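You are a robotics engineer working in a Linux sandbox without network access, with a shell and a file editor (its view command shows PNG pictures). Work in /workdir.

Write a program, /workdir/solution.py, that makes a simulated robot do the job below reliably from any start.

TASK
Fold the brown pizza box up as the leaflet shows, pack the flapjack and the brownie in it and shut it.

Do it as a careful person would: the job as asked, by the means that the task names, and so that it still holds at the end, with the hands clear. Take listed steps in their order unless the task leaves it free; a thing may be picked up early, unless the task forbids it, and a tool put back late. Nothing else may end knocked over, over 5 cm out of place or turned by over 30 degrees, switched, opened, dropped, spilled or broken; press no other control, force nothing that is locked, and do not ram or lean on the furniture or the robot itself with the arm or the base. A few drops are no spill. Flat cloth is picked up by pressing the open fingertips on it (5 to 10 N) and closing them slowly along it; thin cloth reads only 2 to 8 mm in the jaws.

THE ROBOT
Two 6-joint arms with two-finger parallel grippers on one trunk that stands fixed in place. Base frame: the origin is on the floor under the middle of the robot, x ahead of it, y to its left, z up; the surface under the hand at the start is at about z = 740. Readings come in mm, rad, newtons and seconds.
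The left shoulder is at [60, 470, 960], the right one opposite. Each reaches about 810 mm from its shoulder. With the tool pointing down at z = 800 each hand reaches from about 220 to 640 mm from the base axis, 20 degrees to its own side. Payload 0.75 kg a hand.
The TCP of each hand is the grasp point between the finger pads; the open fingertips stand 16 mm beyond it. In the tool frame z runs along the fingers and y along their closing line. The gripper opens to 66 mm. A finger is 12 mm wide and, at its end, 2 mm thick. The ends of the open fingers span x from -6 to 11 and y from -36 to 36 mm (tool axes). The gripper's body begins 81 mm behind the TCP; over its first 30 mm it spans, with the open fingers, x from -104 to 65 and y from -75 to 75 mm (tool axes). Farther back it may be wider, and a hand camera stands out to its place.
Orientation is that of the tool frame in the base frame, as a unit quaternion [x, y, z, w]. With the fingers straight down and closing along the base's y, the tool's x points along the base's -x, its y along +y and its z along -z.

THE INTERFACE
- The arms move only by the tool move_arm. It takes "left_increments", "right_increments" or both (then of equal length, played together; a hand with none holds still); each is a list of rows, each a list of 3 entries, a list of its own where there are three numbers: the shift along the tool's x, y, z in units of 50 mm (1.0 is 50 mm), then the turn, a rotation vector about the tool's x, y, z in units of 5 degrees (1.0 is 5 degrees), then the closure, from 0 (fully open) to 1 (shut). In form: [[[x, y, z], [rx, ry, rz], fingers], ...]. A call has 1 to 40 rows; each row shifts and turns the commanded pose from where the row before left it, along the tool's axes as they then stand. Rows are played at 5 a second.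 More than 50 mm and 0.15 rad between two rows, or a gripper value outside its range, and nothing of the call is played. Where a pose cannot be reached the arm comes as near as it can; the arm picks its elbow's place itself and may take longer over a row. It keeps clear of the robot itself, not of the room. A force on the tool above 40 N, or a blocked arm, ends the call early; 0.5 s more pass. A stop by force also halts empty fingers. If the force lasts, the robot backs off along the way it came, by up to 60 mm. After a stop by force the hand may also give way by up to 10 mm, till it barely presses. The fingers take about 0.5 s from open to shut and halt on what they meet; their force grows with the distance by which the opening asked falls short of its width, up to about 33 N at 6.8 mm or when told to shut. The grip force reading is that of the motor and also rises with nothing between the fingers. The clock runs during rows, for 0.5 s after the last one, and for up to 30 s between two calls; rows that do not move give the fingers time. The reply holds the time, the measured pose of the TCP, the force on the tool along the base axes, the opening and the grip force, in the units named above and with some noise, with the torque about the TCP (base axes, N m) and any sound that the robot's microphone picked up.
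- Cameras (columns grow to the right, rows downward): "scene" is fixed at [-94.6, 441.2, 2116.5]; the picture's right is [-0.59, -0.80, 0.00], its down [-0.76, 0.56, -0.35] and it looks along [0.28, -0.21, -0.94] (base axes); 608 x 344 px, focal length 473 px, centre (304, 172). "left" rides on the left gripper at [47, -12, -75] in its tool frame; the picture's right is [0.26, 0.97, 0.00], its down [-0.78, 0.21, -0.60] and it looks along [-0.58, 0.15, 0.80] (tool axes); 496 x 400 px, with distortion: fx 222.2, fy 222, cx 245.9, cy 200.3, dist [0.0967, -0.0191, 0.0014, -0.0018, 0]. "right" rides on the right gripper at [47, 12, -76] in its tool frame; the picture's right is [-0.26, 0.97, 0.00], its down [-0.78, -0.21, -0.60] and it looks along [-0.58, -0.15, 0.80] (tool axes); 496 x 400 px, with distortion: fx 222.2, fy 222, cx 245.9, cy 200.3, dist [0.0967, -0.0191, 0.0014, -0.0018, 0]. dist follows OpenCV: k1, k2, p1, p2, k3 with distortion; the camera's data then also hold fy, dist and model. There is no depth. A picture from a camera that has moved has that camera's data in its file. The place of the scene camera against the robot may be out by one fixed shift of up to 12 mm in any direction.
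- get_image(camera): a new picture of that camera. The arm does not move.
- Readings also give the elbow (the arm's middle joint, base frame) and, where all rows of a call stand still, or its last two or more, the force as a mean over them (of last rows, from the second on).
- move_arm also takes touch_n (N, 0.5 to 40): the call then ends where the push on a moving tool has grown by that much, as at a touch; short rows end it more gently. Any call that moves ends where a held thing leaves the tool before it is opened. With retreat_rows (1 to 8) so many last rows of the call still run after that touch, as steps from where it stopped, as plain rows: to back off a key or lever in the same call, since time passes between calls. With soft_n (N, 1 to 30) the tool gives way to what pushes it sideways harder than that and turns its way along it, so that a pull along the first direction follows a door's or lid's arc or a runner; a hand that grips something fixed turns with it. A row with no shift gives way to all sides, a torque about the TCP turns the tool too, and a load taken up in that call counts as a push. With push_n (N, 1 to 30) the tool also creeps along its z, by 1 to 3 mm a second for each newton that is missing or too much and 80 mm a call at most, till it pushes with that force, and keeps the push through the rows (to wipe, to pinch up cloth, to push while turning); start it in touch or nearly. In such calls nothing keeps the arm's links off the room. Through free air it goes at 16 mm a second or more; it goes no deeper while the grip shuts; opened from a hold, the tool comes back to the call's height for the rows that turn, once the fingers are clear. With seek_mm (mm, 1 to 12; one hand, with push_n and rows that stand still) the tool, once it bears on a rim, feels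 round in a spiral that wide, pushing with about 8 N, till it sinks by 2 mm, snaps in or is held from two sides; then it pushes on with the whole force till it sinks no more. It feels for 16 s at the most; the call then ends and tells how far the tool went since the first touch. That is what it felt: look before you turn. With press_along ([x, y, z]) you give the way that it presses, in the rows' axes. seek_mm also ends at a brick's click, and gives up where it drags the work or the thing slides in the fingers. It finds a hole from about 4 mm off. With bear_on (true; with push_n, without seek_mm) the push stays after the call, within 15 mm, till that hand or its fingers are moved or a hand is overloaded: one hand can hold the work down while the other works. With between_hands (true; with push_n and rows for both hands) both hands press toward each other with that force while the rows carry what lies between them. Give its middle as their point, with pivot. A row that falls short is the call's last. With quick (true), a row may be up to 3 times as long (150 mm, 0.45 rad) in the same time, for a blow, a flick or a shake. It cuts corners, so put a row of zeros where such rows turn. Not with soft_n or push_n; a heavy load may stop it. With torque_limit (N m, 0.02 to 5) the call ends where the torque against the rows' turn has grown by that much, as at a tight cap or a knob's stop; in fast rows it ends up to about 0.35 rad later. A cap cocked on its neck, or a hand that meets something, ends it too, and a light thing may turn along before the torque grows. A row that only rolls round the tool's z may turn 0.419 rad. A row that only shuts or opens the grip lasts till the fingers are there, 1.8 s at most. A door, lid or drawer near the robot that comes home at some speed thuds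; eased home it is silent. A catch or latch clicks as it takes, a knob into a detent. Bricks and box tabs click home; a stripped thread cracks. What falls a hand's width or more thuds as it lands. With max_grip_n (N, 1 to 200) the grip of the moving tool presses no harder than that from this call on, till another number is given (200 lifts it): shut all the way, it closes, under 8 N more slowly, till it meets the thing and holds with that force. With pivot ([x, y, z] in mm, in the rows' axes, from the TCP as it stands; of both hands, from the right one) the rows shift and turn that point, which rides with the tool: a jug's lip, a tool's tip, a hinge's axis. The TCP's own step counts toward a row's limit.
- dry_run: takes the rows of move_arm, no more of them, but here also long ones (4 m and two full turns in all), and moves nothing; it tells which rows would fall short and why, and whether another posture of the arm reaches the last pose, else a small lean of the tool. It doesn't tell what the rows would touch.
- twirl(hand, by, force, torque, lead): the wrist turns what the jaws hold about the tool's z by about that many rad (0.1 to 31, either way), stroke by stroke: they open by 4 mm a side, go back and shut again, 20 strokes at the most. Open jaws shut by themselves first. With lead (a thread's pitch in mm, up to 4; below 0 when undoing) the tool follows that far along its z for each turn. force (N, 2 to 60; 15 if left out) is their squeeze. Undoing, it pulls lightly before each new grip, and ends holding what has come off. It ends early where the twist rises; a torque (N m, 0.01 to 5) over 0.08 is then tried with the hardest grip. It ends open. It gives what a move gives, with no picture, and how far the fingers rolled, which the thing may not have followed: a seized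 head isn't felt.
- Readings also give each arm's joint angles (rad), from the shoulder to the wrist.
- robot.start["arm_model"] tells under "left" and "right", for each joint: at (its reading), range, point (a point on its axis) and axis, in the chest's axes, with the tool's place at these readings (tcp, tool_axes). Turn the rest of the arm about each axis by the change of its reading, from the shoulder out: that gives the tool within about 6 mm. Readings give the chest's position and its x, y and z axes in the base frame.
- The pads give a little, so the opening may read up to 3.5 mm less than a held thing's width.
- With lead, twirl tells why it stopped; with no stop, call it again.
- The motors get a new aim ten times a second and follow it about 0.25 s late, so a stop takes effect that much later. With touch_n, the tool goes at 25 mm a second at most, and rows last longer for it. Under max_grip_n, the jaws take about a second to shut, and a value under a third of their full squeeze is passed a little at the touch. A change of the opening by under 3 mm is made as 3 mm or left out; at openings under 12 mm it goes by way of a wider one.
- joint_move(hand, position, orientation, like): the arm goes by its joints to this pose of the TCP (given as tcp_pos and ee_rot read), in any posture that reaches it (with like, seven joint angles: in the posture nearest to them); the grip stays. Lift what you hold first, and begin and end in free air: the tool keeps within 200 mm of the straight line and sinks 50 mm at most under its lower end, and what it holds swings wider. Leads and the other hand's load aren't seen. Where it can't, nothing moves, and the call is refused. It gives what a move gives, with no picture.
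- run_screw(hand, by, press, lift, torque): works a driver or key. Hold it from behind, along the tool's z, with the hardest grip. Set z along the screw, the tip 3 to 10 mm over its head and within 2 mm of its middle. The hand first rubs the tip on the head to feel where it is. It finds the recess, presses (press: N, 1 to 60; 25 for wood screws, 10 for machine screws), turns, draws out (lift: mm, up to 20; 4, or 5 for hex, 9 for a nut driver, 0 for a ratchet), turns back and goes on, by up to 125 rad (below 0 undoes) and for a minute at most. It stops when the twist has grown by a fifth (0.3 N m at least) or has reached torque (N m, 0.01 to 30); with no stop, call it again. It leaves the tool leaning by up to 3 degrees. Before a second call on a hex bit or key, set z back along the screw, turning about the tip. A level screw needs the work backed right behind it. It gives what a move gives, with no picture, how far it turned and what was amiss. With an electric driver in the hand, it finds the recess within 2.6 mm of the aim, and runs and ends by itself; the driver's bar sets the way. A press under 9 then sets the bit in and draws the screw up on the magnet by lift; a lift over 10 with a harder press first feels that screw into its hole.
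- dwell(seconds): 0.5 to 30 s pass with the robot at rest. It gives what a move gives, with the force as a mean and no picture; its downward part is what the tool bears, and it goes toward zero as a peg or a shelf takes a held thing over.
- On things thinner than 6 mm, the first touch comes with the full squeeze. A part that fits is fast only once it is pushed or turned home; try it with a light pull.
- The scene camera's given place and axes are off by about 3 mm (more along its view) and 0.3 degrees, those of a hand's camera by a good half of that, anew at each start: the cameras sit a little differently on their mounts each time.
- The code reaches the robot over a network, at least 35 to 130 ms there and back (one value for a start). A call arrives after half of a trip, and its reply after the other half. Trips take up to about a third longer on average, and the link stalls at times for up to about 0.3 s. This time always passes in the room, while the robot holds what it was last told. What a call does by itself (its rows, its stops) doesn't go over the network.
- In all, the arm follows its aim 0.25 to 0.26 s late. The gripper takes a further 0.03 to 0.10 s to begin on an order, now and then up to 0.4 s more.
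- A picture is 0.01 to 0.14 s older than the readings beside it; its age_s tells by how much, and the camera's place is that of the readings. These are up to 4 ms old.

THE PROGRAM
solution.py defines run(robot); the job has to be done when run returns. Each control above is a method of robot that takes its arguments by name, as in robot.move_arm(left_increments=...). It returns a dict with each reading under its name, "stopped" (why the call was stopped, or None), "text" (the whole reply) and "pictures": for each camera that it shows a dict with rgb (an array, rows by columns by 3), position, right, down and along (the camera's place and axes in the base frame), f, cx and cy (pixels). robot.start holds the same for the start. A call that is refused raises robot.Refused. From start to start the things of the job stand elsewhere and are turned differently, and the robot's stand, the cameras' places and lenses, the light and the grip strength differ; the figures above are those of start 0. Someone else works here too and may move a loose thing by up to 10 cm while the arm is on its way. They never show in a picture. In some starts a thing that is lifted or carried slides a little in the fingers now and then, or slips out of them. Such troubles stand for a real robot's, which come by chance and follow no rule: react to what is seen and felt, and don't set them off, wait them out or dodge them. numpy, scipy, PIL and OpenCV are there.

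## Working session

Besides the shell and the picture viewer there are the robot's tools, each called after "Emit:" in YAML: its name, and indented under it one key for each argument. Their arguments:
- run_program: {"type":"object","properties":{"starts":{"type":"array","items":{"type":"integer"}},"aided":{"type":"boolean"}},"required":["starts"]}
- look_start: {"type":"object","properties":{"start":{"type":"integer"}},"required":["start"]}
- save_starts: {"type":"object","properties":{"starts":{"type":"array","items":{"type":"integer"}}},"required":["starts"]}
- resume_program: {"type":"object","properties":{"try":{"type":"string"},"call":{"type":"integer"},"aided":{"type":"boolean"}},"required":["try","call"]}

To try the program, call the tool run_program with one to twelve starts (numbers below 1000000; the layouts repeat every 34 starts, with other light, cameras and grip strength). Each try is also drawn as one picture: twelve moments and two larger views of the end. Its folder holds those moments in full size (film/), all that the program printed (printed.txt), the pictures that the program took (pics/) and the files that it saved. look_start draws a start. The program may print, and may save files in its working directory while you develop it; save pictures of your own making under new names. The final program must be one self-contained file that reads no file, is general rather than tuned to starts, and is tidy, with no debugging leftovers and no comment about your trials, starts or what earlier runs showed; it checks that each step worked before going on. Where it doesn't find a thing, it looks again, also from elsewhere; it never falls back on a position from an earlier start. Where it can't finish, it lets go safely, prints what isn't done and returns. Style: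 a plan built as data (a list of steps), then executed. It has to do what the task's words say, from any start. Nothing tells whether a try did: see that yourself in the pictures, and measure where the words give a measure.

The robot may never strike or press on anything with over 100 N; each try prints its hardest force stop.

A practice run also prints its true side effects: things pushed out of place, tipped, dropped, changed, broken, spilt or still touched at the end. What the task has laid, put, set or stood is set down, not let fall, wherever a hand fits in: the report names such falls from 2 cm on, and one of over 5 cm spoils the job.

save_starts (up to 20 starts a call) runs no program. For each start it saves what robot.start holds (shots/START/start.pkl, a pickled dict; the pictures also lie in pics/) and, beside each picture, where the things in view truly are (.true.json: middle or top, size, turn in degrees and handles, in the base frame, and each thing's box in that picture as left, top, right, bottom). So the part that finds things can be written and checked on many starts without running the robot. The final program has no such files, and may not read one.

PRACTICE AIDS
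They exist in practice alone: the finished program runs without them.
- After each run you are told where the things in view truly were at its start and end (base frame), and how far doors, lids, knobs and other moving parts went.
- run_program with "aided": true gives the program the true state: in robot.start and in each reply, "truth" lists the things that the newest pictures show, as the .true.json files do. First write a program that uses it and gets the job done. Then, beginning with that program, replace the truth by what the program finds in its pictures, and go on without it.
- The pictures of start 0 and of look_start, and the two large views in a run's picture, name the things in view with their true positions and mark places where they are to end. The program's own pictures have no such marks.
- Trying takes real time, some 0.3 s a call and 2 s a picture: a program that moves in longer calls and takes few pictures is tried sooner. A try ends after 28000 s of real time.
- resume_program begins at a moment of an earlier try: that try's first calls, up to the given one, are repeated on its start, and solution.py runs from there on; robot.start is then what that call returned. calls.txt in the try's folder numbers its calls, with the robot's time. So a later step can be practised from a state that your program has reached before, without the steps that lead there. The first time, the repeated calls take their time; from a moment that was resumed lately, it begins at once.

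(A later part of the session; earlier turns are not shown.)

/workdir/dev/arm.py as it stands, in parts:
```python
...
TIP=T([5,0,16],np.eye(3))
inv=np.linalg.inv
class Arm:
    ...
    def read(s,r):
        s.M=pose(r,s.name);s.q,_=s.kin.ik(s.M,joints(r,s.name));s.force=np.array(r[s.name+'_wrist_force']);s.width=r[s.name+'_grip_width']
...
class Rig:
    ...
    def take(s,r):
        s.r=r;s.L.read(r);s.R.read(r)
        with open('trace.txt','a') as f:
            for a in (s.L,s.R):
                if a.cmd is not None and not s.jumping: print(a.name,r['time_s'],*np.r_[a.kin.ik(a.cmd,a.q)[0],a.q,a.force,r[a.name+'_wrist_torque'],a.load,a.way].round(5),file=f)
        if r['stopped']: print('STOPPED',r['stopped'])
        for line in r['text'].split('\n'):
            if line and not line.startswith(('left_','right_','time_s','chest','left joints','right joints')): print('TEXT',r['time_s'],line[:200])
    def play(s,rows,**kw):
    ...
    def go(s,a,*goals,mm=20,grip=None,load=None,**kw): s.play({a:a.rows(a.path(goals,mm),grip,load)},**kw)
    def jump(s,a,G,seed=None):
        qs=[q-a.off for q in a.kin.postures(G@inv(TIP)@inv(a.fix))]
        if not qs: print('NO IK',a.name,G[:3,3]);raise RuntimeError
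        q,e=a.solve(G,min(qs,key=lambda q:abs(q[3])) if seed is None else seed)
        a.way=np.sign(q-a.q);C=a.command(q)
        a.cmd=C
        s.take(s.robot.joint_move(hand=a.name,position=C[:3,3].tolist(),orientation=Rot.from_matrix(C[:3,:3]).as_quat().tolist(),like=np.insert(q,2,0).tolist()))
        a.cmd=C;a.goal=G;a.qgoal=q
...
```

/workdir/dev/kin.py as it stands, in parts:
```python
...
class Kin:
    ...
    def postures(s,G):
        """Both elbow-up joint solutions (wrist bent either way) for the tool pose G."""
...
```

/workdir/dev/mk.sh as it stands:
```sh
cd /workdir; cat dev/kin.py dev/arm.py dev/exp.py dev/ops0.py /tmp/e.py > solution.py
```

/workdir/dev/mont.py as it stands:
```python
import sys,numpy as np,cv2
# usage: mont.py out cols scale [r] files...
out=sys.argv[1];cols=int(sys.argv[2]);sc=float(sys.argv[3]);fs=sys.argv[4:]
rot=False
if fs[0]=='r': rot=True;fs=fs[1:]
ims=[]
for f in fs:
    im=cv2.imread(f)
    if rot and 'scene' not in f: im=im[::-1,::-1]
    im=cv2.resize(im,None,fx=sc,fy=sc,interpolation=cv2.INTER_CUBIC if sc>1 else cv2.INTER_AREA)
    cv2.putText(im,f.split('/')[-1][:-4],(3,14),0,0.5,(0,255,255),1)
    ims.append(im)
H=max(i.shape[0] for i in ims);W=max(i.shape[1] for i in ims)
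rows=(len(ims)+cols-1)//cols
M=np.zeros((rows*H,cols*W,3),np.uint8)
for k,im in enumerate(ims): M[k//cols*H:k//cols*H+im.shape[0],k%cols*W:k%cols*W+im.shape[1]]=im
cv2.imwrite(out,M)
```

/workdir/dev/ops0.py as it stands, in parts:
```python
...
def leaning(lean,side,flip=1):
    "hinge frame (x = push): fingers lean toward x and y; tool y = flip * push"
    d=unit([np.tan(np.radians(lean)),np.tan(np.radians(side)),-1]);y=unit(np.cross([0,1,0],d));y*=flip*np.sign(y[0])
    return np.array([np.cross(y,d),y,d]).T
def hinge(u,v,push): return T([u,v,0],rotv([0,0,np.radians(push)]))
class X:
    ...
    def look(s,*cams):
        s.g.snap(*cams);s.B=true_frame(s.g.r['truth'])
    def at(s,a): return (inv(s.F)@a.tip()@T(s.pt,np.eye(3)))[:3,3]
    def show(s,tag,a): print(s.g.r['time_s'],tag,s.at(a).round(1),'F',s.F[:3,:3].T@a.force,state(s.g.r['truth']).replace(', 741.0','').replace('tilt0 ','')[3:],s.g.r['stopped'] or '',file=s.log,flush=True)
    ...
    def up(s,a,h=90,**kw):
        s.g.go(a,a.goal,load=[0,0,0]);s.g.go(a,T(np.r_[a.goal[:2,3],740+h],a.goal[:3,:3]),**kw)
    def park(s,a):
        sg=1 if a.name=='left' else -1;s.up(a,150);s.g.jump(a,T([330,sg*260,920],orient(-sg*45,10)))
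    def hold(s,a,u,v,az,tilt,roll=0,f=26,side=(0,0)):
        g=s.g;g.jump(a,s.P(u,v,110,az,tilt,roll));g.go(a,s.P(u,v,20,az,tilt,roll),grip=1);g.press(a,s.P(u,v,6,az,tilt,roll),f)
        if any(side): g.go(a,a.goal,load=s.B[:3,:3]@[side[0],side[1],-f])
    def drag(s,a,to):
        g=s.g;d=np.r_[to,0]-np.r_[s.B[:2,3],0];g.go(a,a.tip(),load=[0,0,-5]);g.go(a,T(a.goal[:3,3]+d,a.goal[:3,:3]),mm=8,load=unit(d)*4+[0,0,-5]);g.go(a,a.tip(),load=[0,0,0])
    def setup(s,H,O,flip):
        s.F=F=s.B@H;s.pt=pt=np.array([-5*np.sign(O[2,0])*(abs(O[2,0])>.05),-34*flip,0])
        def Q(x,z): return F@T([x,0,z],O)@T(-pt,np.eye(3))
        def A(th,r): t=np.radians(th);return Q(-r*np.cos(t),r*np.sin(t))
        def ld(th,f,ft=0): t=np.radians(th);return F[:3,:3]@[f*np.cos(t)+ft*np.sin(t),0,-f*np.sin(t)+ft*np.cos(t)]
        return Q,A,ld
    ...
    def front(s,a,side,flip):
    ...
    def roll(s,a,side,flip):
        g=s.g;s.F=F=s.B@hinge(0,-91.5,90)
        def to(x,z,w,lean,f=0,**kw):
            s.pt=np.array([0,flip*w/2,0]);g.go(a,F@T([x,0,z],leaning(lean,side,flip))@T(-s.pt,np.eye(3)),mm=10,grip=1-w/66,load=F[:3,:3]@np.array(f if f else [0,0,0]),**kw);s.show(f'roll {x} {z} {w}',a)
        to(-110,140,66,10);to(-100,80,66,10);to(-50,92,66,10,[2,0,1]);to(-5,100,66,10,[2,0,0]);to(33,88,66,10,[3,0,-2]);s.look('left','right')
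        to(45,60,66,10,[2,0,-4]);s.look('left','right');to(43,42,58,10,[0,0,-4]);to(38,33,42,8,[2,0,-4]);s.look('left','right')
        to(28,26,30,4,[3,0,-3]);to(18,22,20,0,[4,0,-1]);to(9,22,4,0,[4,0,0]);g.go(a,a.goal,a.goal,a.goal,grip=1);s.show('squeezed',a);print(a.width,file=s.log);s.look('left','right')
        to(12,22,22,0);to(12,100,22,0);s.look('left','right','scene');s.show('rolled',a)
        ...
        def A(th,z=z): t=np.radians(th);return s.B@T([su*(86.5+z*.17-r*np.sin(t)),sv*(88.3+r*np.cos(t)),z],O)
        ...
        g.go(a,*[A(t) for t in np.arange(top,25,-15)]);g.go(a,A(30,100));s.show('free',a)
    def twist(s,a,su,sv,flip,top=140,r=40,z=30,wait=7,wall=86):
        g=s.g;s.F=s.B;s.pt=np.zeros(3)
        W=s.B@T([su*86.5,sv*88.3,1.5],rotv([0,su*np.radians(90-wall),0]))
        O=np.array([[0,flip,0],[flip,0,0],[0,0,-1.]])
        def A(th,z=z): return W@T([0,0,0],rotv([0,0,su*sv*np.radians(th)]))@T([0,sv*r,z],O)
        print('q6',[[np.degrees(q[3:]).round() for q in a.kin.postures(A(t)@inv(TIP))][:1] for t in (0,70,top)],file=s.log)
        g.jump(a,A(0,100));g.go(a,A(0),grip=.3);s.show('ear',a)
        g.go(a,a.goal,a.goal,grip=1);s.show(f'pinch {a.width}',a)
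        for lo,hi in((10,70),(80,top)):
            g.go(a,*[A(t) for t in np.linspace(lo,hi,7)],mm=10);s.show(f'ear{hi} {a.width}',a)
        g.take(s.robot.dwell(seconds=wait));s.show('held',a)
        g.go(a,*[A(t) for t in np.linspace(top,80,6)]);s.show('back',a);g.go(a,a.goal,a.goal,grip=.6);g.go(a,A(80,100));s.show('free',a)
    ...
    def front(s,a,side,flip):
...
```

```bash
cd /workdir; d=$(ls -d runs/* | tail -1); cat $d/log.txt | sed 's/  */ /g' | tail -32; cat $d/printed.txt | head; tail -3 $d/calls.txt; ls $d/pics/*png | tail -14
```

```text
300.6 roll -110 140 66 [-112.2 1.2 143.9] F [-2.15 1.29 0.4 ] [377.0, 30.0] yaw2.0 RS=77 LS=78 FW=40 IW=26 WT=1 rbe=80 lbe=80 rfe=83 lfe=82 
302.6 roll -100 80 66 [-104.4 2.4 82.5] F [-1.15 -1.16 0.6 ] [377.0, 30.0] yaw2.0 RS=77 LS=78 FW=40 IW=26 WT=1 rbe=80 lbe=80 rfe=83 lfe=82 
304.4 roll -50 92 66 [-49.6 1.1 98.6] F [-3.4 2.54 2. ] [377.0, 30.0] yaw2.0 RS=77 LS=78 FW=46 IW=38 WT=5 rbe=80 lbe=80 rfe=83 lfe=82 
306.0 roll -5 100 66 [ -5.4 1. 104.5] F [-3.25 1.33 0.7 ] [377.0, 30.0] yaw2.0 RS=77 LS=78 FW=71 IW=38 WT=6 rbe=80 lbe=80 rfe=84 lfe=84 
307.4 roll 33 88 66 [32.5 2.1 93. ] F [-2.77 0.71 1.2 ] [377.0, 30.0] yaw2.0 RS=77 LS=78 FW=90 IW=43 WT=8 rbe=80 lbe=80 rfe=91 lfe=91 
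309.0 roll 45 60 66 [45.5 1.6 65.9] F [-6.37 3.35 9.7 ] [377.0, 30.0] yaw2.0 RS=77 LS=78 FW=91 IW=83 WT=7 rbe=80 lbe=80 rfe=91 lfe=92 
310.1 roll 43 42 58 [47.9 0.3 61.2] F [-6.37 6.05 19. ] [378.0, 30.0] yaw2.0 RS=78 LS=78 FW=91 IW=86 WT=9 rbe=80 lbe=80 rfe=92 lfe=92 
311.4 roll 38 33 42 [42.8 0. 56.1] F [-9.64 6.88 22.7 ] [378.0, 30.0] yaw2.0 RS=79 LS=79 FW=90 IW=96 WT=6 rbe=80 lbe=80 rfe=91 lfe=91 
312.8 roll 28 26 30 [34.9 -0.4 51.6] F [-13.32 9.93 24.1 ] [378.0, 30.0] yaw2.0 RS=80 LS=80 FW=90 IW=103 WT=6 rbe=80 lbe=80 rfe=90 lfe=90 
313.5 roll 18 22 20 [28.9 -0.3 49.3] F [-10.85 9.13 22. ] [378.0, 30.0] yaw2.0 RS=81 LS=81 FW=90 IW=105 WT=8 rbe=80 lbe=80 rfe=90 lfe=90 
314.8 roll 9 22 4 [18.4 -0.1 48.8] F [-7.59 5.6 17.3 ] [378.0, 30.0] yaw2.0 RS=82 LS=82 FW=90 IW=109 WT=8 rbe=80 lbe=80 rfe=91 lfe=91 
319.0 squeezed [13.8 -0.5 48.4] F [-12.48 8.5 21.8 ] [378.0, 30.0] yaw2.0 RS=83 LS=83 FW=90 IW=117 WT=10 rbe=80 lbe=80 rfe=91 lfe=91 
24.1
320.3 roll 12 22 22 [21.8 -0.2 47.9] F [ 1.15 1.36 13. ] [378.0, 30.0] yaw2.0 RS=84 LS=84 FW=90 IW=118 WT=12 rbe=80 lbe=80 lfe=90 
322.2 roll 12 100 22 [11.4 0.5 68.8] F [-0.78 0.43 2.2 ] [378.0, 30.0] yaw2.0 RS=80 LS=81 FW=79 IW=88 WT=4 rbe=80 lbe=80 lfe=87 stopped in row 5 (right hand): the held thing left the tool; the commanded pose is now the measured one
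322.2 rolled [11.4 0.5 68.8] F [-0.78 0.43 2.2 ] [378.0, 30.0] yaw2.0 RS=80 LS=81 FW=79 IW=88 WT=4 lbe=80 rfe=87 
STOPPED stopped in row 5 (right hand): the held thing left the tool; the commanded pose is now the measured one
TEXT 322.2 stopped in row 5 (right hand): the held thing left the tool; the commanded pose is now the measured one
239 322.3 s get_image
240 322.3 s get_image
241 322.4 s get_image
runs/027_start12/pics/255_scene.png
runs/027_start12/pics/256_left.png
runs/027_start12/pics/257_right.png
runs/027_start12/pics/263_left.png
runs/027_start12/pics/264_right.png
runs/027_start12/pics/266_left.png
runs/027_start12/pics/267_right.png
runs/027_start12/pics/270_left.png
runs/027_start12/pics/271_right.png
runs/027_start12/pics/277_left.png
runs/027_start12/pics/278_right.png
runs/027_start12/pics/281_left.png
runs/027_start12/pics/282_right.png
runs/027_start12/pics/283_scene.png
```

```bash
cd /workdir; d=runs/027_start12/pics; python3 dev/mont.py /tmp/m.png 3 1 $d/263_left.png $d/266_left.png $d/277_left.png $d/264_right.png $d/267_right.png $d/278_right.png
```

```text
(no output)
```

View /tmp/m.png

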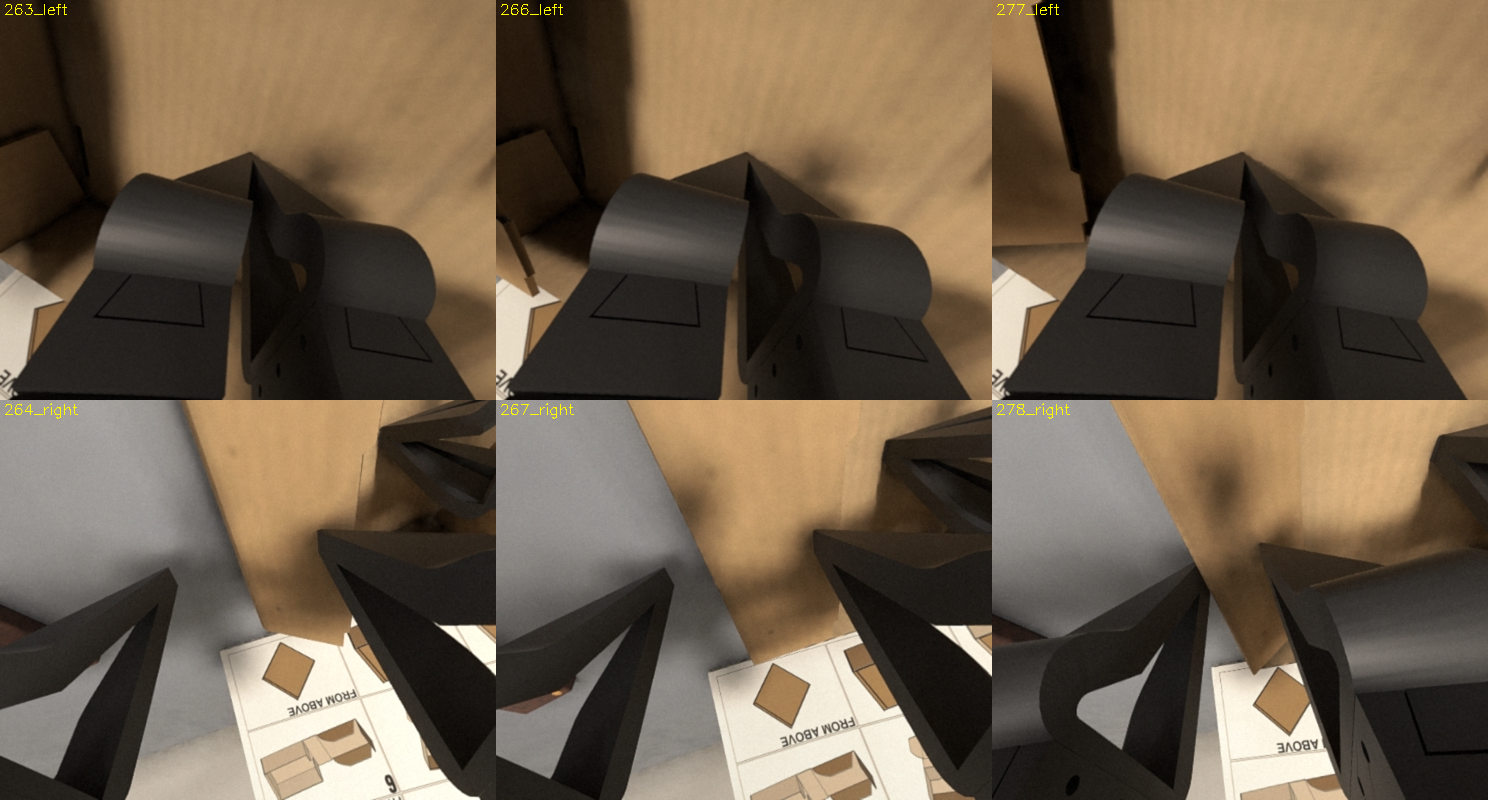

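```bash
cd /workdir; for d in runs/01[7-9]* runs/02[0-2]*; do echo $d; grep -E "S=1[3-9][0-9]|back|free" $d/log.txt | sed 's/  */ /g' | cut -c1-170 | head -14; done
```

```text
runs/017_start12
back [-136.2 -10.3 1.6] F [-0.7 0.3 1.2] L [ 5. 1.8 31.3] [414.0, 32.0, 741.0] yaw4.0 tilt0 LS=26 26.1 
back [-130.2 -10.1 14.1] F [0.1 0.6 1.4] L [ 5.5 2.2 31.6] [414.0, 32.0, 741.0] yaw4.0 tilt0 LS=37 36.8 
back [-121.6 -10.5 29.3] F [-0.7 1.2 0.7] L [ 5.2 2.5 31.2] [414.0, 32.0, 741.0] yaw4.0 tilt0 LS=50 50.4 
back [-113.5 -10.4 35.4] F [ 1. 2.5 -1.7] L [ 4.2 2.3 31.5] [413.0, 32.0, 741.0] yaw4.0 tilt0 LS=61 60.8 
back [-104.6 -12.1 40.3] F [ 0.6 2.8 -1.9] L [ 4.4 1.8 31.1] [413.0, 32.0, 741.0] yaw4.0 tilt0 LS=71 71.2 
at [-59.1 -10.1 29.9] F [-6.6 -4.6 5.8] L [ 5.3 0.8 30.2] [413.0, 32.0, 741.0] yaw4.0 tilt0 LS=136 lbe=-2 lfe=-2 135.8 
back [-93.3 -9.9 42.4] F [ 0.8 2.2 -2.7] L [ 3.9 2.6 31.5] [413.0, 32.0, 741.0] yaw4.0 tilt0 LS=84 lbe=-1 lfe=-1 83.6 
runs/018_start12
back [-151.8 -10. 11.4] F [ 1.1 1.5 -2.2] None 
runs/019_start12
back [-151.6 -9.5 11.6] F [ 1.4 1.9 -2.4] 31.5 
back [-153.9 -8.5 15.3] F [ 0.8 1.5 -1.1] 45.4 
back [-150.8 -9.7 17.2] F [ 1.7 2.2 -1.3] 48.7 
back [-152.4 -9.3 16.6] F [ 0.7 1.4 -2.8] 57.8 
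back [-153.9 -9.6 15.9] F [ 0.9 1.6 -1.6] 59.0 
back [-152.7 -8.8 30.2] F [ 0.9 2.7 -1.4] 62.5 
back [-153.9 -8.9 43.3] F [ 1.6 2.1 -1.1] 68.8 
back [-153.9 -9.5 51.5] F [ 0.6 2.4 -1.8] 75.9 
back [-152.7 -7.6 53.2] F [ 1.3 2.2 -1.5] 83.8 
back [-154.5 -8.3 52.8] F [ 1. 2.6 -0.9] 96.4 
runs/020_start12
runs/021_start12
52.4 back [-15.3 0.3 43.6] F [3.3 1.84 0.8 ] [365.0, 11.0] yaw1.0 RS=75 
53.5 free [-24.4 -1.2 85.5] F [-0.12 -0.39 -1.8 ] [365.0, 11.0] yaw1.0 RS=75 
runs/022_start12
106.8 back [-16.7 0.9 43.1] F [ 1.89 1.92 -1.4 ] [399.0, 20.0] yaw3.0 RS=75 LS=9 
108.0 free [-26.3 -0.6 85.2] F [ 1.38 1.64 -0.7 ] [399.0, 20.0] yaw3.0 RS=75 LS=9 
140.0 free [ -71.8 -116.8 98.4] F [ 1.58 1.63 -1.2 ] [403.0, 16.0, 742.0] yaw2.0 LS=9 
159.3 free [ 71.4 -115.3 101.7] F [-0.77 0.73 -0.3 ] [403.0, 16.0, 742.0] yaw2.0 RS=68 LS=9 WT=1 rfe=92 
189.1 free [-72.3 115.5 98.9] F [ 2.05 -1.19 -0.9 ] [404.0, 17.0, 742.0] yaw3.0 RS=68 LS=9 
208.4 free [ 73.1 115.6 99.8] F [-0.09 0.3 -0.2 ] [404.0, 17.0, 742.0] yaw3.0 RS=70 LS=9 rbe=96 rfe=92 
```

```bash
cd /workdir; tail -22 runs/019_start12/log.txt | sed 's/  */ /g' | cut -c1-150; tail -25 runs/019_start12/solution.py; grep -n "dwell" runs/023_start12/calls.txt
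```

```text
back [-152.4 -9.3 16.6] F [ 0.7 1.4 -2.8] 57.8 
== fold 90 30
at [-83.5 -11.1 46.2] F [-5.8 -2.5 0. ] 96.7 
waited [-80.1 -10.8 46.4] F [-3. -2. 0.4] 101.3 
back [-153.9 -9.6 15.9] F [ 0.9 1.6 -1.6] 59.0 
== fold 110 0
at [-70.8 -9.9 38.9] F [-5.5 -4.3 0.4] 116.5 
back [-152.7 -8.8 30.2] F [ 0.9 2.7 -1.4] 62.5 
== fold 130 0
at [-62. -9.3 33.6] F [-4.9 -2.2 2.2] 130.7 
back [-153.9 -8.9 43.3] F [ 1.6 2.1 -1.1] 68.8 
== fold 150 0
at [-58.6 -6.2 23.9] F [-12.8 -12.1 15.8] 143.2 
back [-153.9 -9.5 51.5] F [ 0.6 2.4 -1.8] 75.9 
== fold 170 0
at [-56.1 -0.8 18.5] F [-13.4 -15.4 26. ] 152.1 
back [-152.7 -7.6 53.2] F [ 1.3 2.2 -1.5] 83.8 
== fold 170 10
at [-51.3 -5.6 14.5] F [-11.1 -15.3 21.3] 161.2 
waited [-50.7 -4.4 14.1] F [-11.2 -13.3 22.2] 161.4 
back [-154.5 -8.3 52.8] F [ 1. 2.6 -0.9] 96.4 
30s [-156.7 -11.4 37.4] F [ 0.2 -0.5 0.6] 96.4 
    "fingers toward az by tilt; tool +y as near to the push azimuth as can be"
    d=orient(az,tilt)[:,2];n=np.array([np.cos(np.radians(push)),np.sin(np.radians(push)),0]);h=np.cross([0,0,1],n)
    y=np.cross(h,d);y*=np.sign(y@n)/np.linalg.norm(y);return np.array([np.cross(y,d),y,d]).T
def ang(truth,name):
    return next((x['now'] for x in truth if x['name']=='brown pizza box '+name),None)
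def run(robot):
    g=Rig(robot);L,R=g.L,g.R;cal12(g)
    g.snap('scene');B=true_frame(g.r['truth'])
    log=open('log.txt','w');v=-10
    def at(a): return (inv(B)@a.tip()@T(pt,np.eye(3)))[:3,3]
    def show(tag,a): print(tag,at(a).round(1),'F',a.force,ang(g.r['truth'],'left side'),g.r['stopped'] or '',file=log,flush=True)
    O=aim(75,35,0);pt=np.array([-5*np.sign(O[2,0]),-34,0])
    def A(th,r,dz=0): t=np.radians(th);return B@T([-86.5-r*np.cos(t),v,r*np.sin(t)+dz],O)@T(-pt,np.eye(3))
    def Q(u,z): return B@T([u,v,z],O)@T(-pt,np.eye(3))
    def ld(th,f,ft=0): t=np.radians(th);return B[:3,:3]@[f*np.cos(t)+ft*np.sin(t),0,-f*np.sin(t)+ft*np.cos(t)]
    g.jump(R,Q(-152,45));g.go(R,Q(-155,3));g.snap('right');show('down',R)
    for th,wait in ((55,0),(90,0),(90,0),(90,10),(90,30),(110,0),(130,0),(150,0),(170,0),(170,10)):
        t0=ang(g.r['truth'],'left side');print('== fold',th,wait,file=log)
        a=max(3,t0-20)
        g.go(R,A(a,45));g.go(R,*[A(t,45) for t in np.arange(a,th+1,8)],A(th,45),mm=10,load=ld(th,0,7));show('at',R)
        if wait: g.take(robot.dwell(seconds=wait));show('waited',R)

        g.go(R,*[A(t,45) for t in np.arange(th,max(2,th-90),-10)],load=[0,0,0]);g.go(R,Q(-152,R.goal[2,3]-740));show('back',R)
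        g.go(R,Q(-152,max(3,45*np.sin(np.radians(ang(g.r['truth'],'left side')-20)))))
    g.take(robot.dwell(seconds=30));show('30s',R)
35:35 39.2 s dwell
47:47 61.1 s dwell
82:82 99.2 s dwell
95:95 123.7 s dwell
116:116 155.6 s dwell
```

```bash
cd /workdir; cat >> dev/ops0.py <<'EOF'
    def over(s,a,H,O,flip,top,rr=48,wait=7):
        g=s.g;Q,A,ld=s.setup(H,O,flip)
        g.jump(a,Q(-45,100));a.grip=0;g.go(a,A(45,rr+5))
        g.go(a,*[A(t,rr) for t in np.arange(58,135,8)],A(135,rr),mm=10,load=ld(135,0,4));s.show('135',a)
        g.go(a,A(142,rr),A(top,rr),load=ld(top,0,10));s.show('top',a);f=10
        for k in range(4):
            p=s.at(a);th=np.degrees(np.arctan2(p[2],-p[0]))
            if th>top-1.5: break
            f+=4;g.go(a,a.goal,load=ld(top,0,f));s.show(f'more th{th:.0f} f{f}',a)
        g.take(s.robot.dwell(seconds=wait));s.show('held',a)
        g.go(a,*[A(t,rr) for t in np.arange(top,70,-10)],load=[0,0,0]);s.show('back',a)
        g.go(a,Q(s.at(a)[0]-8,90));s.show('free',a)
EOF
cat > /tmp/e.py <<'EOF'
def run(robot):
    x=X(robot);g=x.g;L,R=g.L,g.R;x.look('scene','right')
    x.drag(L,[385,10]);x.up(L);x.look('scene','left')
    x.hold(L,25,40,-85,30,side=(-5,0));x.look('scene','right')
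    x.over(R,hinge(-86.5,-25,0),leaning(8,25,1),1,149)
    x.park(R);x.up(L);x.hold(L,-25,40,-80,35,side=(5,0));x.look('scene','right')
    x.over(R,hinge(86.5,-25,180),leaning(8,-30,-1),-1,149)
    x.park(R);x.up(L);x.hold(L,0,170,-70,40,f=15);x.look('scene','left')
    x.twist(R,-1,-1,1,wall=90);x.look('scene','right')
    x.twist(R,1,-1,-1,wall=90);x.look('scene','right')
    x.park(L);x.hold(R,0,-120,60,30,f=15);x.look('scene','right')
    x.twist(L,-1,1,-1,wall=90);x.look('scene','left')
    x.twist(L,1,1,1,wall=90);x.look('scene','left')
    x.park(R);x.park(L);x.look('scene','left','right');x.show('ears',R)
    x.hold(L,0,30,-90,25,-90,f=26,side=(0,-8));x.look('scene','left','right')
    x.front(R,-25,1)
    x.roll(R,-10,1)
EOF
dev/mk.sh
```

```text
(no output)
```

Emit:
resume_program:
  try: "023_start12"
  call: 102
  aided: true

```text
start 12: the program ran to its end; ended at 389 s after 175 calls; force stops 1, the hardest at 46 N; side effects: bake box is still touched; picture: runs/028_start12/film.png
truly, at the start (base frame, mm): brown pizza box middle [330.0, 9.0, 741.0], turned 0.0 degrees; flapjack middle [257.0, -355.0, 748.0], turned -143.0 degrees; brown pizza box inside top [330.0, 11.0, 743.0], turned 0.0 degrees; brownie middle [443.0, -264.0, 748.0], turned -76.0 degrees; brown pizza box back wall middle [329.0, 129.0, 741.0], turned to -0.0 degrees (shut 90.0, open 0.0); brown pizza box right side middle [445.0, 10.0, 741.0], turned to -0.0 degrees (shut 90.0, open 0.0); brown pizza box right back ear middle [444.0, 127.0, 741.0], turned to 0.0 degrees (shut 90.0, open 0.0); brown pizza box left side middle [214.0, 9.0, 741.0], turned to 0.0 degrees (shut 90.0, open 0.0); brown pizza box left back ear middle [214.0, 126.0,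 741.0], turned to 0.0 degrees (shut 90.0, open 0.0); brown pizza box front wall middle [330.0, -111.0, 741.0], turned to -0.0 degrees (shut 90.0, open 0.0); brown pizza box lid middle [329.0, 244.0, 741.0], turned to 0.0 degrees (shut 90.0, open 0.0); brown pizza box right front ear middle [445.0, -108.0, 741.0], turned to -0.0 degrees (shut 90.0, open 0.0); brown pizza box wall top middle [330.0, -143.0, 741.0], turned to -0.0 degrees (shut 90.0, open 0.0); brown pizza box right lid wing middle [433.0, 248.0, 741.0], turned to 0.0 degrees (shut 90.0, open 0.0); brown pizza box left front ear middle [215.0, -109.0, 741.0], turned to -0.0 degrees (shut 90.0, open 0.0); brown pizza box left lid wing middle [224.0, 248.0, 741.0], turned to 0.0 degrees (shut 90.0, open 0.0)
truly, at the end (base frame, mm): brown pizza box middle [377.0, -34.0, 741.0], turned 32.0 degrees; flapjack middle [257.0, -355.0, 748.0], turned -143.0 degrees; brown pizza box inside top [376.0, -33.0, 743.0], turned 32.0 degrees; brownie middle [443.0, -261.0, 748.0], turned -62.0 degrees; brown pizza box inner wall middle [434.0, -123.0, 808.0], turned to 69.7 degrees (shut 90.0, open 0.0); brown pizza box wall top middle [446.0, -142.0, 789.0], turned to 26.0 degrees (shut 90.0, open 0.0); brown pizza box back wall middle [313.0, 68.0, 741.0], turned to 0.0 degrees (shut 90.0, open 0.0); brown pizza box right side middle [451.0, 13.0, 770.0], turned to 87.6 degrees (shut 90.0, open 0.0); brown pizza box front wall middle [436.0, -127.0, 764.0], turned to 51.2 degrees (shut 90.0, open 0.0); brown pizza box left side middle [302.0, -82.0, 770.0], turned to 83.8 degrees (shut 90.0, open 0.0); brown pizza box right front ear middle [475.0, -79.0, 771.0], turned to 85.4 degrees (shut 90.0, open 0.0);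 brown pizza box right back ear middle [406.0, 117.0, 769.0], turned to -35.0 degrees (shut 90.0, open 0.0); brown pizza box left back ear middle [228.0, 5.0, 768.0], turned to -31.9 degrees (shut 90.0, open 0.0); brown pizza box left front ear middle [346.0, -186.0, 768.0], turned to -38.2 degrees (shut 90.0, open 0.0); brown pizza box lid middle [252.0, 165.0, 744.0], turned to 1.6 degrees (shut 90.0, open 0.0); brown pizza box right lid wing middle [338.0, 224.0, 744.0], turned to 0.1 degrees (shut 90.0, open 0.0)
truly, parts that move: brown pizza box back wall turns from 90 (shut) to 0 (open) degrees: -0 at the start, -7.2 to 0.5 on the way, 0 at the end; brown pizza box right side turns from 90 (shut) to 0 (open) degrees: -0 at the start, -0 to 161.1 on the way, 87.6 at the end; brown pizza box right back ear turns from 90 (shut) to 0 (open) degrees: 0 at the start, -78.6 to 0 on the way, -35 at the end; brown pizza box left side turns from 90 (shut) to 0 (open) degrees: 0 at the start, 0 to 158.2 on the way, 83.8 at the end; brown pizza box left back ear turns from 90 (shut) to 0 (open) degrees: 0 at the start, -69.2 to 0 on the way, -31.9 at the end; brown pizza box front wall turns from 90 (shut) to 0 (open) degrees: -0 at the start, -0 to 90.5 on the way, 51.2 at the end; brown pizza box lid turns from 90 (shut) to 0 (open) degrees: 0 at the start, -0.1 to 16.2 on the way, 1.6 at the end; brown pizza box right front ear turns from 90 (shut) to 0 (open) degrees: -0 at the start, -78.6 to 140.8 on the way, 85.4 at the end
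269.4
UNREACHABLE left [280.24  27.57 841.5 ] 269.4
TEXT 300.7 stops so far: 2, the hardest at 46 N
TEXT 303.8 stops so far: 2, the hardest at 46 N
TEXT 305.1 stops so far: 2, the hardest at 46 N
TEXT 306.3 stops so far: 2, the hardest at 46 N
TEXT 309.7 stops so far: 2, the hardest at 46 N
TEXT 313.3 stops so far: 2, the hardest at 46 N
TEXT 321.0 stops so far: 2, the hardest at 46 N
TEXT 324.9 stops so far: 2, the hardest at 46 N
TEXT 326.1 stops so far: 2, the hardest at 46 N
TEXT 327.4 stops so far: 2, the hardest at 46 N
TEXT 328.3 stops so far: 2, the hardest at 46 N
TEXT 330.5 stops so far: 2, the hardest at 46 N
TEXT 332.2 stops so far: 2, the hardest at 46 N
TEXT 332.9 stops so far: 2, the hardest at 46 N
TEXT 334.1 stops so far: 2, the hardest at 46 N
TEXT 336.0 stops so far: 2, the hardest at 46 N
TEXT 338.2 stops so far: 2, the hardest at 46 N
TEXT 339.8 stops so far: 2, the hardest at 46 N
TEXT 340.5 stops so far: 2, the hardest at 46 N
TEXT 341.7 stops so far: 2, the hardest at 46 N
TEXT 342.7 stops so far: 2, the hardest at 46 N
TEXT 343.4 stops so far: 2, the hardest at 46 N
TEXT 344.9 stops so far: 2, the hardest at 46 N
TEXT 346.7 stops so far: 2, the hardest at 46 N
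TEXT 347.6 stops so far: 2, the hardest at 46 N
TEXT 348.4 stops so far: 2, the hardest at 46 N
TEXT 349.8 stops so far: 2, the hardest at 46 N
TEXT 350.9 stops so far: 2, the hardest at 46 N
TEXT 353.1 stops so far: 2, the hardest at 46 N
TEXT 354.2 stops so far: 2, the hardest at 46 N
TEXT 355.7 stops so far: 2, the hardest at 46 N
TEXT 357.1 stops so far: 2, the hardest at 46 N
TEXT 359.5 stops so far: 2, the hardest at 46 N
TEXT 360.9 stops so far: 2, the hardest at 46 N
TEXT 361.9 stops so far: 2, the hardest at 46 N
TEXT 365.4 stops so far: 2, the hardest at 46 N
TEXT 368.6 stops so far: 2, the hardest at 46 N
TEXT 370.0 stops so far: 2, the hardest at 46 N
TEXT 371.9 stops so far: 2, the hardest at 46 N
TEXT 373.7 stops so far: 2, the hardest at 46 N
TEXT 375.3 stops so far: 2, the hardest at 46 N
TEXT 376.7 stops so far: 2, the hardest at 46 N
TEXT 378.2 stops so far: 2, the hardest at 46 N
TEXT 379.3 stops so far: 2, the hardest at 46 N
TEXT 380.7 stops so far: 2, the hardest at 46 N
TEXT 382.2 stops so far: 2, the hardest at 46 N
TEXT 383.0 stops so far: 2, the hardest at 46 N
TEXT 383.9 stops so far: 2, the hardest at 46 N
TEXT 385.6 stops so far: 2, the hardest at 46 N
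TEXT 387.0 stops so far: 2, the hardest at 46 N
TEXT 389.1 stops so far: 2, the hardest at 46 N
```

```bash
cd /workdir; d=$(ls -d runs/* | tail -1); cat $d/log.txt | sed 's/  */ /g' | grep -v "q6\|ear70\|ear1\| ear \|pinch" | cut -c1-175; cat $d/printed.txt | head -5; tail -1 $d/calls.txt
```

```text
150.4 135 [31.3 -0.9 32.9] F [-6.05 -4.92 4.8 ] [377.0, 30.0] yaw2.0 RS=79 LS=136 lbe=-2 rfe=-1 lfe=-2 
151.4 top [36.2 -0.9 27.2] F [-10.18 -8.89 18.8 ] [377.0, 30.0] yaw2.0 RS=79 LS=145 lbe=-20 rfe=-1 lfe=-20 
152.2 more th143 f14 [38.2 -0.6 23.7] F [-10.77 -5.47 16.8 ] [377.0, 30.0] yaw2.0 RS=79 LS=150 lbe=-37 rfe=-1 lfe=-37 
159.7 held [41. -1.3 18.4] F [-6.76 1.41 7.5 ] [377.0, 30.0] yaw2.0 RS=79 LS=158 lbe=-69 rfe=-1 lfe=-69 
161.9 back [-9.8 1.1 46.8] F [ 1.69 3.05 -1. ] [377.0, 30.0] yaw2.0 RS=79 LS=94 lbe=-38 rfe=-1 lfe=-38 
163.1 free [-18.3 0.7 86.7] F [ 0.19 -0.41 -0.3 ] [377.0, 30.0] yaw2.0 RS=79 LS=94 lbe=-38 rfe=-1 lfe=-38 
183.5 135 [29.5 2.5 34.4] F [-5.06 -1.62 1.7 ] [378.0, 28.0] yaw2.0 RS=135 LS=94 rbe=-2 lbe=-38 rfe=-2 lfe=-38 
184.4 top [33.5 2.2 30.6] F [-7.72 -0.42 10.9 ] [378.0, 28.0] yaw2.0 RS=141 LS=94 rbe=-11 lbe=-38 rfe=-11 lfe=-38 
185.2 more th138 f14 [35.5 2. 28. ] F [-7.14 -1.04 12. ] [378.0, 28.0] yaw2.0 RS=145 LS=94 rbe=-22 lbe=-38 rfe=-22 lfe=-38 
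186.0 more th142 f18 [37.2 1.7 25.6] F [-9.31 -0.06 14.3 ] [378.0, 28.0] yaw2.0 RS=149 LS=94 rbe=-33 lbe=-38 rfe=-33 lfe=-38 
186.7 more th145 f22 [40.8 2.1 19.9] F [-15.01 -5.56 11.1 ] [378.0, 28.0] yaw2.0 RS=157 LS=94 rbe=-62 lbe=-38 rfe=-62 lfe=-38 
194.3 held [43.3 2.7 17.2] F [-13.9 -2.49 14.7 ] [378.0, 28.0] yaw2.0 RS=161 LS=94 rbe=-79 lbe=-38 rfe=-79 lfe=-38 
196.5 back [-10. -0.7 48.8] F [2.81 2.9 0. ] [378.0, 28.0] yaw2.0 RS=96 LS=94 rbe=-44 lbe=-38 rfe=-44 lfe=-38 
197.6 free [-18.3 0.5 91.1] F [-0.01 -0.2 -1.9 ] [378.0, 28.0] yaw2.0 RS=96 LS=94 rbe=-44 lbe=-38 rfe=-44 lfe=-38 
230.4 held [-62.4 -57.4 53.6] F [-0.65 -1.68 0.2 ] [397.0, 32.0, 742.0] yaw6.0 RS=95 LS=82 rbe=-44 lbe=-38 lfe=-38 
234.2 back [-47.9 -95.1 50.6] F [ 1.78 2.65 -1.5 ] [397.0, 32.0, 742.0] yaw6.0 LS=82 rbe=-44 lbe=-38 rfe=-44 lfe=-38 
236.7 free [-45.7 -93.7 121.7] F [ 0.28 -0.61 -1.7 ] [397.0, 32.0, 742.0] yaw6.0 LS=82 rbe=-44 lbe=-38 lfe=-38 
256.0 held [ 65.9 -47.6 75.2] F [-5.95 -5.01 -1.5 ] [402.0, 34.0, 776.0] yaw7.0 tilt10 RS=90 LS=83 BW=-7 LID=16 rbe=-44 lbe=-38 rfe=141 lw=2 
259.8 back [ 46.5 -94.5 30.2] F [ 4.48 3.45 -0.8 ] [374.0, -23.0, 742.0] yaw35.0 RS=92 LS=85 LID=2 rbe=-44 rfe=110 lfe=-38 
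262.3 free [ 48.6 -94.5 102.1] F [ 0.39 -0.14 -1.6 ] [374.0, -23.0, 742.0] yaw35.0 RS=92 LS=85 LID=2 rbe=-44 rfe=83 lfe=-38 
294.0 held [-55.1 40.2 92.7] F [ 0.96 2.39 -0.3 ] [374.0, -22.0, 742.0] yaw35.0 RS=92 LS=85 LID=2 rbe=-44 lbe=-32 lfe=-38 lw=1 
298.1 back [-39. 83.6 92. ] F [-0.61 -3.62 -0.6 ] [374.0, -22.0, 742.0] yaw35.0 RS=92 LS=85 LID=2 rbe=-44 lbe=-32 lfe=-38 lw=1 
300.7 free [-40.3 84.1 161.8] F [-0.27 0.31 -1.1 ] [374.0, -22.0, 742.0] yaw35.0 RS=92 LS=85 LID=2 rbe=-44 lbe=-32 lfe=-38 lw=1 
321.0 held [60.5 56.7 32.1] F [-0.52 2.21 -0.1 ] [375.0, -31.0, 742.0] yaw32.0 RS=80 LS=85 LID=2 rbe=-30 lbe=-32 lfe=-38 lw=1 
324.9 back [47.4 94.8 32.3] F [-0.24 -3.27 -0.7 ] [375.0, -31.0, 742.0] yaw32.0 RS=80 LS=85 LID=2 rbe=-30 lbe=-32 lfe=-38 lw=1 
327.4 free [ 46.7 94.5 102.3] F [ 0.08 -0.06 -1.2 ] [375.0, -31.0, 742.0] yaw32.0 RS=80 LS=85 LID=2 rbe=-30 lbe=-32 lfe=-38 lw=1 
336.0 ears [-174.2 -169. 179. ] F [1.36 0.02 0. ] [375.0, -31.0, 742.0] yaw32.0 RS=80 LS=85 LID=2 rbe=-30 lfe=-38 lw=1 
350.9 push [-57.3 -0.2 1.6] F [-18.46 -1.71 -0.8 ] [376.0, -33.0] yaw32.0 RS=82 LS=85 FW=1 LID=2 lbe=-32 rfe=83 lfe=-38 lw=1 
353.1 flick [-36.4 -0.3 44.4] F [-11.77 1.4 10.1 ] [376.0, -33.0] yaw32.0 RS=82 LS=85 IW=42 WT=12 LID=2 lbe=-32 rfe=83 lfe=-38 lw=1 
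354.2 off [-53.7 1.3 64.9] F [ 1.17 -0.03 -2.4 ] [376.0, -33.0] yaw32.0 RS=82 LS=85 IW=18 WT=-1 LID=2 lbe=-32 rfe=83 lfe=-38 lw=1 
357.1 under [-116.4 -1.2 4.5] F [-0.62 0.51 4.7 ] [376.0, -33.0] yaw32.0 RS=82 LS=85 IW=18 LID=2 lbe=-32 rfe=83 lfe=-38 lw=1 
359.5 45 [-73.3 0.4 70.9] F [-1.59 0.29 -2.4 ] [376.0, -33.0] yaw32.0 RS=82 LS=85 FW=25 IW=38 WT=10 LID=2 lbe=-32 rfe=83 lfe=-38 lw=1 
360.9 75 [-25.7 -0.3 100. ] F [-1.22 -1. -0.8 ] [376.0, -33.0] yaw32.0 RS=82 LS=85 FW=59 IW=33 WT=9 LID=2 lbe=-32 rfe=83 lfe=-38 lw=1 
365.4 95 [ 8.9 -1.5 102. ] F [-1.92 2.39 1.3 ] [377.0, -33.0] yaw32.0 RS=82 LS=85 FW=79 IW=34 WT=8 LID=2 lbe=-32 rfe=87 lfe=-42 lw=1 
368.6 free [-152.7 -0.1 138.8] F [ 0.53 0.85 -1. ] [377.0, -33.0] yaw32.0 RS=82 LS=85 FW=42 IW=19 LID=2 lbe=-32 rfe=83 lw=1 
370.0 roll -110 140 66 [-110.6 -1.1 140. ] F [-0.26 2.41 -1. ] [377.0, -33.0] yaw32.0 RS=82 LS=85 FW=42 IW=19 LID=2 lbe=-32 rfe=83 lw=1 
371.9 roll -100 80 66 [-100. 0.9 80.1] F [ 0.14 -0.91 0.4 ] [377.0, -33.0] yaw32.0 RS=82 LS=85 FW=42 IW=19 LID=2 lbe=-32 rfe=83 lw=1 
373.7 roll -50 92 66 [-49.1 -1.7 97.8] F [-1.01 -1.61 2.2 ] [377.0, -34.0] yaw32.0 RS=82 LS=85 FW=47 IW=34 LID=2 lbe=-32 rfe=83 lw=1 
375.3 roll -5 100 66 [ -3. -0.3 101.5] F [-1.55 -1.15 -1.6 ] [377.0, -34.0] yaw32.0 RS=82 LS=85 FW=76 IW=29 LID=2 lbe=-32 rfe=87 lw=1 
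376.7 roll 33 88 66 [32.2 -1.4 88.4] F [-2.46 2.48 2.2 ] [377.0, -34.0] yaw32.0 RS=82 LS=85 FW=90 IW=42 LID=2 lbe=-32 rfe=90 lw=1 
378.2 roll 45 60 66 [46.5 1.5 56.6] F [-0.88 -2.16 3.3 ] [377.0, -34.0] yaw32.0 RS=82 LS=85 FW=89 IW=84 WT=18 LID=2 rbe=-33 lbe=-32 rfe=90 lw=1 
379.3 roll 43 42 58 [43.8 2.1 39.7] F [1.05 0.17 4.7 ] [377.0, -34.0] yaw32.0 RS=83 LS=84 FW=89 IW=105 WT=17 LID=2 lbe=-32 rfe=89 lw=1 
380.7 roll 38 33 42 [39.3 1.8 33.6] F [-2.81 5.88 6.9 ] [377.0, -34.0] yaw32.0 RS=84 LS=85 FW=90 IW=113 WT=18 LID=2 lbe=-32 rfe=90 lw=1 
382.2 roll 28 26 30 [29.5 1.3 29.2] F [-4.57 8.53 12.2 ] [377.0, -34.0] yaw32.0 RS=85 LS=85 IW=115 WT=27 LID=2 lbe=-32 lw=1 
383.0 roll 18 22 20 [21.9 1. 27. ] F [-4.53 9.91 10.6 ] [377.0, -34.0] yaw32.0 RS=85 LS=85 IW=117 WT=33 LID=2 lbe=-32 lw=1 
383.9 roll 9 22 4 [10.5 0.8 26.6] F [-4.49 10.36 10.3 ] [377.0, -34.0] yaw32.0 RS=86 LS=85 IW=118 WT=42 LID=2 lbe=-32 lw=1 
385.6 squeezed [ 5.1 0.4 25.5] F [-6.3 6.89 6.2 ] [377.0, -34.0] yaw32.0 RS=87 LS=85 IW=123 WT=56 LID=2 lbe=-32 lw=1 
7.9
387.0 roll 12 22 22 [19. -0.3 24.1] F [ 2.19 -2.91 -0.1 ] [377.0, -34.0] yaw32.0 RS=88 LS=85 FW=90 IW=117 WT=44 LID=2 lbe=-32 rfe=90 lw=1 
389.1 roll 12 100 22 [ 9.7 -0.7 100.1] F [-0.43 0.63 -1.4 ] [377.0, -34.0] yaw32.0 RS=88 LS=84 FW=51 IW=70 WT=26 LID=2 lbe=-32 rfe=85 lw=1 
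389.1 rolled [ 9.7 -0.7 100.1] F [-0.43 0.63 -1.4 ] [377.0, -34.0] yaw32.0 RS=88 LS=84 FW=51 IW=70 WT=26 LID=2 rbe=-35 lbe=-32 rfe=85 lfe=-38 
STOPPED stopped in row 4 (right hand): the force on the tool passed its limit at 46 N (the readings are from after the stop); the commanded pose is now the measured one
TEXT 214.8 stops so far: 1, the hardest at 46 N
TEXT 214.8 stopped in row 4 (right hand): the force on the tool passed its limit at 46 N (the readings are from after the stop); the commanded pose is now the measured one
TEXT 216.0 stops so far: 1, the hardest at 46 N
TEXT 219.4 stops so far: 1, the hardest at 46 N
277 389.3 s get_image
```

```bash
cd /workdir
python3 - <<'EOF'
import re
s=open('/workdir/dev/arm.py').read()
s=s.replace("('left_','right_','time_s','chest','left joints','right joints')","('left_','right_','time_s','chest','left joints','right joints','stops so far','stopped')")
open('/workdir/dev/arm.py','w').write(s)
s=open('/workdir/dev/ops0.py').read()
s=s.replace("wait=7,wall=86):","wait=7,wall=86,t0=0):").replace("g.jump(a,A(0,100));g.go(a,A(0),grip=.3)","g.jump(a,A(t0,100));g.go(a,A(t0),grip=.2)").replace("in((10,70),(80,top))","in((t0+10,70),(80,top))")
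s=s.replace("print('q6',[[np.degrees(q[3:]).round() for q in a.kin.postures(A(t)@inv(TIP))][:1] for t in (0,70,top)],file=s.log)","pass")
open('/workdir/dev/ops0.py','w').write(s)
EOF
grep -n "joint_move\|get_image" runs/028_start12/calls.txt | awk '$2>196 && $2<215' | tr '\n' ';'
cat > /tmp/e.py <<'EOF'
def run(robot):
    x=X(robot);g=x.g;L,R=g.L,g.R;x.look('scene','left')
    x.up(L);x.hold(L,0,170,-70,40,f=15);x.look('scene','left')
    x.twist(R,-1,-1,1,wall=90,t0=-25,top=138);x.look('scene','right')
    x.twist(R,1,-1,-1,wall=90,t0=-35,top=138);x.look('scene','right')
    x.park(L);x.hold(R,0,-120,60,30,f=15);x.look('scene','right')
    x.twist(L,-1,1,-1,wall=90,t0=-25,top=138);x.look('scene','left')
    x.twist(L,1,1,1,wall=90,t0=-35,top=138);x.look('scene','left')
    x.park(R);x.park(L);x.look('scene','left','right');x.show('ears',R)
    x.hold(L,0,30,-90,25,-90,f=26,side=(0,-8));x.look('scene','left','right')
    x.front(R,-25,1)
    x.roll(R,-10,1)
EOF
dev/mk.sh
```

```text
153:153 202.0 s joint_move;156:156 205.8 s joint_move;161:161 210.3 s get_image;162:162 210.4 s get_image;163:163 213.1 s joint_move;
```

Emit:
resume_program:
  try: "028_start12"
  call: 153
  aided: true

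```text
start 12: the program ran to its end; ended at 394 s after 126 calls; force stops 0; side effects: none; picture: runs/029_start12/film.png
truly, at the start (base frame, mm): brown pizza box middle [330.0, 9.0, 741.0], turned 0.0 degrees; flapjack middle [257.0, -355.0, 748.0], turned -143.0 degrees; brown pizza box inside top [330.0, 11.0, 743.0], turned 0.0 degrees; brownie middle [443.0, -264.0, 748.0], turned -76.0 degrees; brown pizza box back wall middle [329.0, 129.0, 741.0], turned to -0.0 degrees (shut 90.0, open 0.0); brown pizza box right side middle [445.0, 10.0, 741.0], turned to -0.0 degrees (shut 90.0, open 0.0); brown pizza box right back ear middle [444.0, 127.0, 741.0], turned to 0.0 degrees (shut 90.0, open 0.0); brown pizza box left side middle [214.0, 9.0, 741.0], turned to 0.0 degrees (shut 90.0, open 0.0); brown pizza box left back ear middle [214.0, 126.0, 741.0], turned to 0.0 degrees (shut 90.0, open 0.0); brown pizza box front wall middle [330.0, -111.0, 741.0], turned to -0.0 degrees (shut 90.0, open 0.0); brown pizza box lid middle [329.0, 244.0, 741.0], turned to 0.0 degrees (shut 90.0, open 0.0); brown pizza box right front ear middle [445.0, -108.0, 741.0], turned to -0.0 degrees (shut 90.0, open 0.0); brown pizza box wall top middle [330.0, -143.0, 741.0], turned to -0.0 degrees (shut 90.0, open 0.0); brown pizza box right lid wing middle [433.0, 248.0, 741.0], turned to 0.0 degrees (shut 90.0, open 0.0); brown pizza box left front ear middle [215.0, -109.0, 741.0], turned to -0.0 degrees (shut 90.0, open 0.0); brown pizza box left lid wing middle [224.0, 248.0, 741.0], turned to 0.0 degrees (shut 90.0, open 0.0)
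truly, at the end (base frame, mm): brown pizza box middle [384.0, 22.0, 742.0], turned 3.0 degrees; flapjack middle [257.0, -355.0, 748.0], turned -143.0 degrees; brown pizza box inside top [384.0, 24.0, 743.0], turned 3.0 degrees; brownie middle [443.0, -264.0, 748.0], turned -76.0 degrees; brown pizza box inner wall middle [389.0, -82.0, 807.0], turned to 71.9 degrees (shut 90.0, open 0.0); brown pizza box right back ear middle [439.0, 118.0, 771.0], turned to 80.1 degrees (shut 90.0, open 0.0); brown pizza box back wall middle [379.0, 142.0, 742.0], turned to -0.1 degrees (shut 90.0, open 0.0); brown pizza box left back ear middle [322.0, 113.0, 771.0], turned to 79.8 degrees (shut 90.0, open 0.0); brown pizza box wall top middle [390.0, -106.0, 789.0], turned to 26.7 degrees (shut 90.0, open 0.0); brown pizza box right side middle [472.0, 26.0, 770.0], turned to 87.6 degrees (shut 90.0, open 0.0); brown pizza box left side middle [297.0, 18.0, 770.0], turned to 87.6 degrees (shut 90.0, open 0.0); brown pizza box front wall middle [389.0, -87.0, 764.0], turned to 51.4 degrees (shut 90.0, open 0.0); brown pizza box right front ear middle [447.0, -66.0, 771.0], turned to 85.4 degrees (shut 90.0, open 0.0); brown pizza box left front ear middle [330.0, -71.0, 771.0], turned to 85.4 degrees (shut 90.0, open 0.0); brown pizza box lid middle [374.0, 257.0, 741.0], turned to 0.1 degrees (shut 90.0, open 0.0); brown pizza box left lid wing middle [269.0, 256.0, 742.0], turned to 0.1 degrees (shut 90.0, open 0.0)
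truly, parts that move: brown pizza box back wall turns from 90 (shut) to 0 (open) degrees: -0 at the start, -2 to 0.7 on the way, -0.1 at the end; brown pizza box right side turns from 90 (shut) to 0 (open) degrees: -0 at the start, -0 to 161.1 on the way, 87.6 at the end; brown pizza box right back ear turns from 90 (shut) to 0 (open) degrees: 0 at the start, -78.6 to 137.3 on the way, 80.1 at the end; brown pizza box left side turns from 90 (shut) to 0 (open) degrees: 0 at the start, 0 to 158.2 on the way, 87.6 at the end; brown pizza box left back ear turns from 90 (shut) to 0 (open) degrees: 0 at the start, -69.2 to 138.5 on the way, 79.8 at the end; brown pizza box front wall turns from 90 (shut) to 0 (open) degrees: -0 at the start, -0 to 90.5 on the way, 51.4 at the end; brown pizza box lid turns from 90 (shut) to 0 (open) degrees: 0 at the start, -0.3 to 2.4 on the way, 0.1 at the end; brown pizza box right front ear turns from 90 (shut) to 0 (open) degrees: -0 at the start, -78.6 to 138.1 on the way, 85.4 at the end
STOPPED stopped in row 1 (right hand): the held thing left the tool; the commanded pose is now the measured one
```

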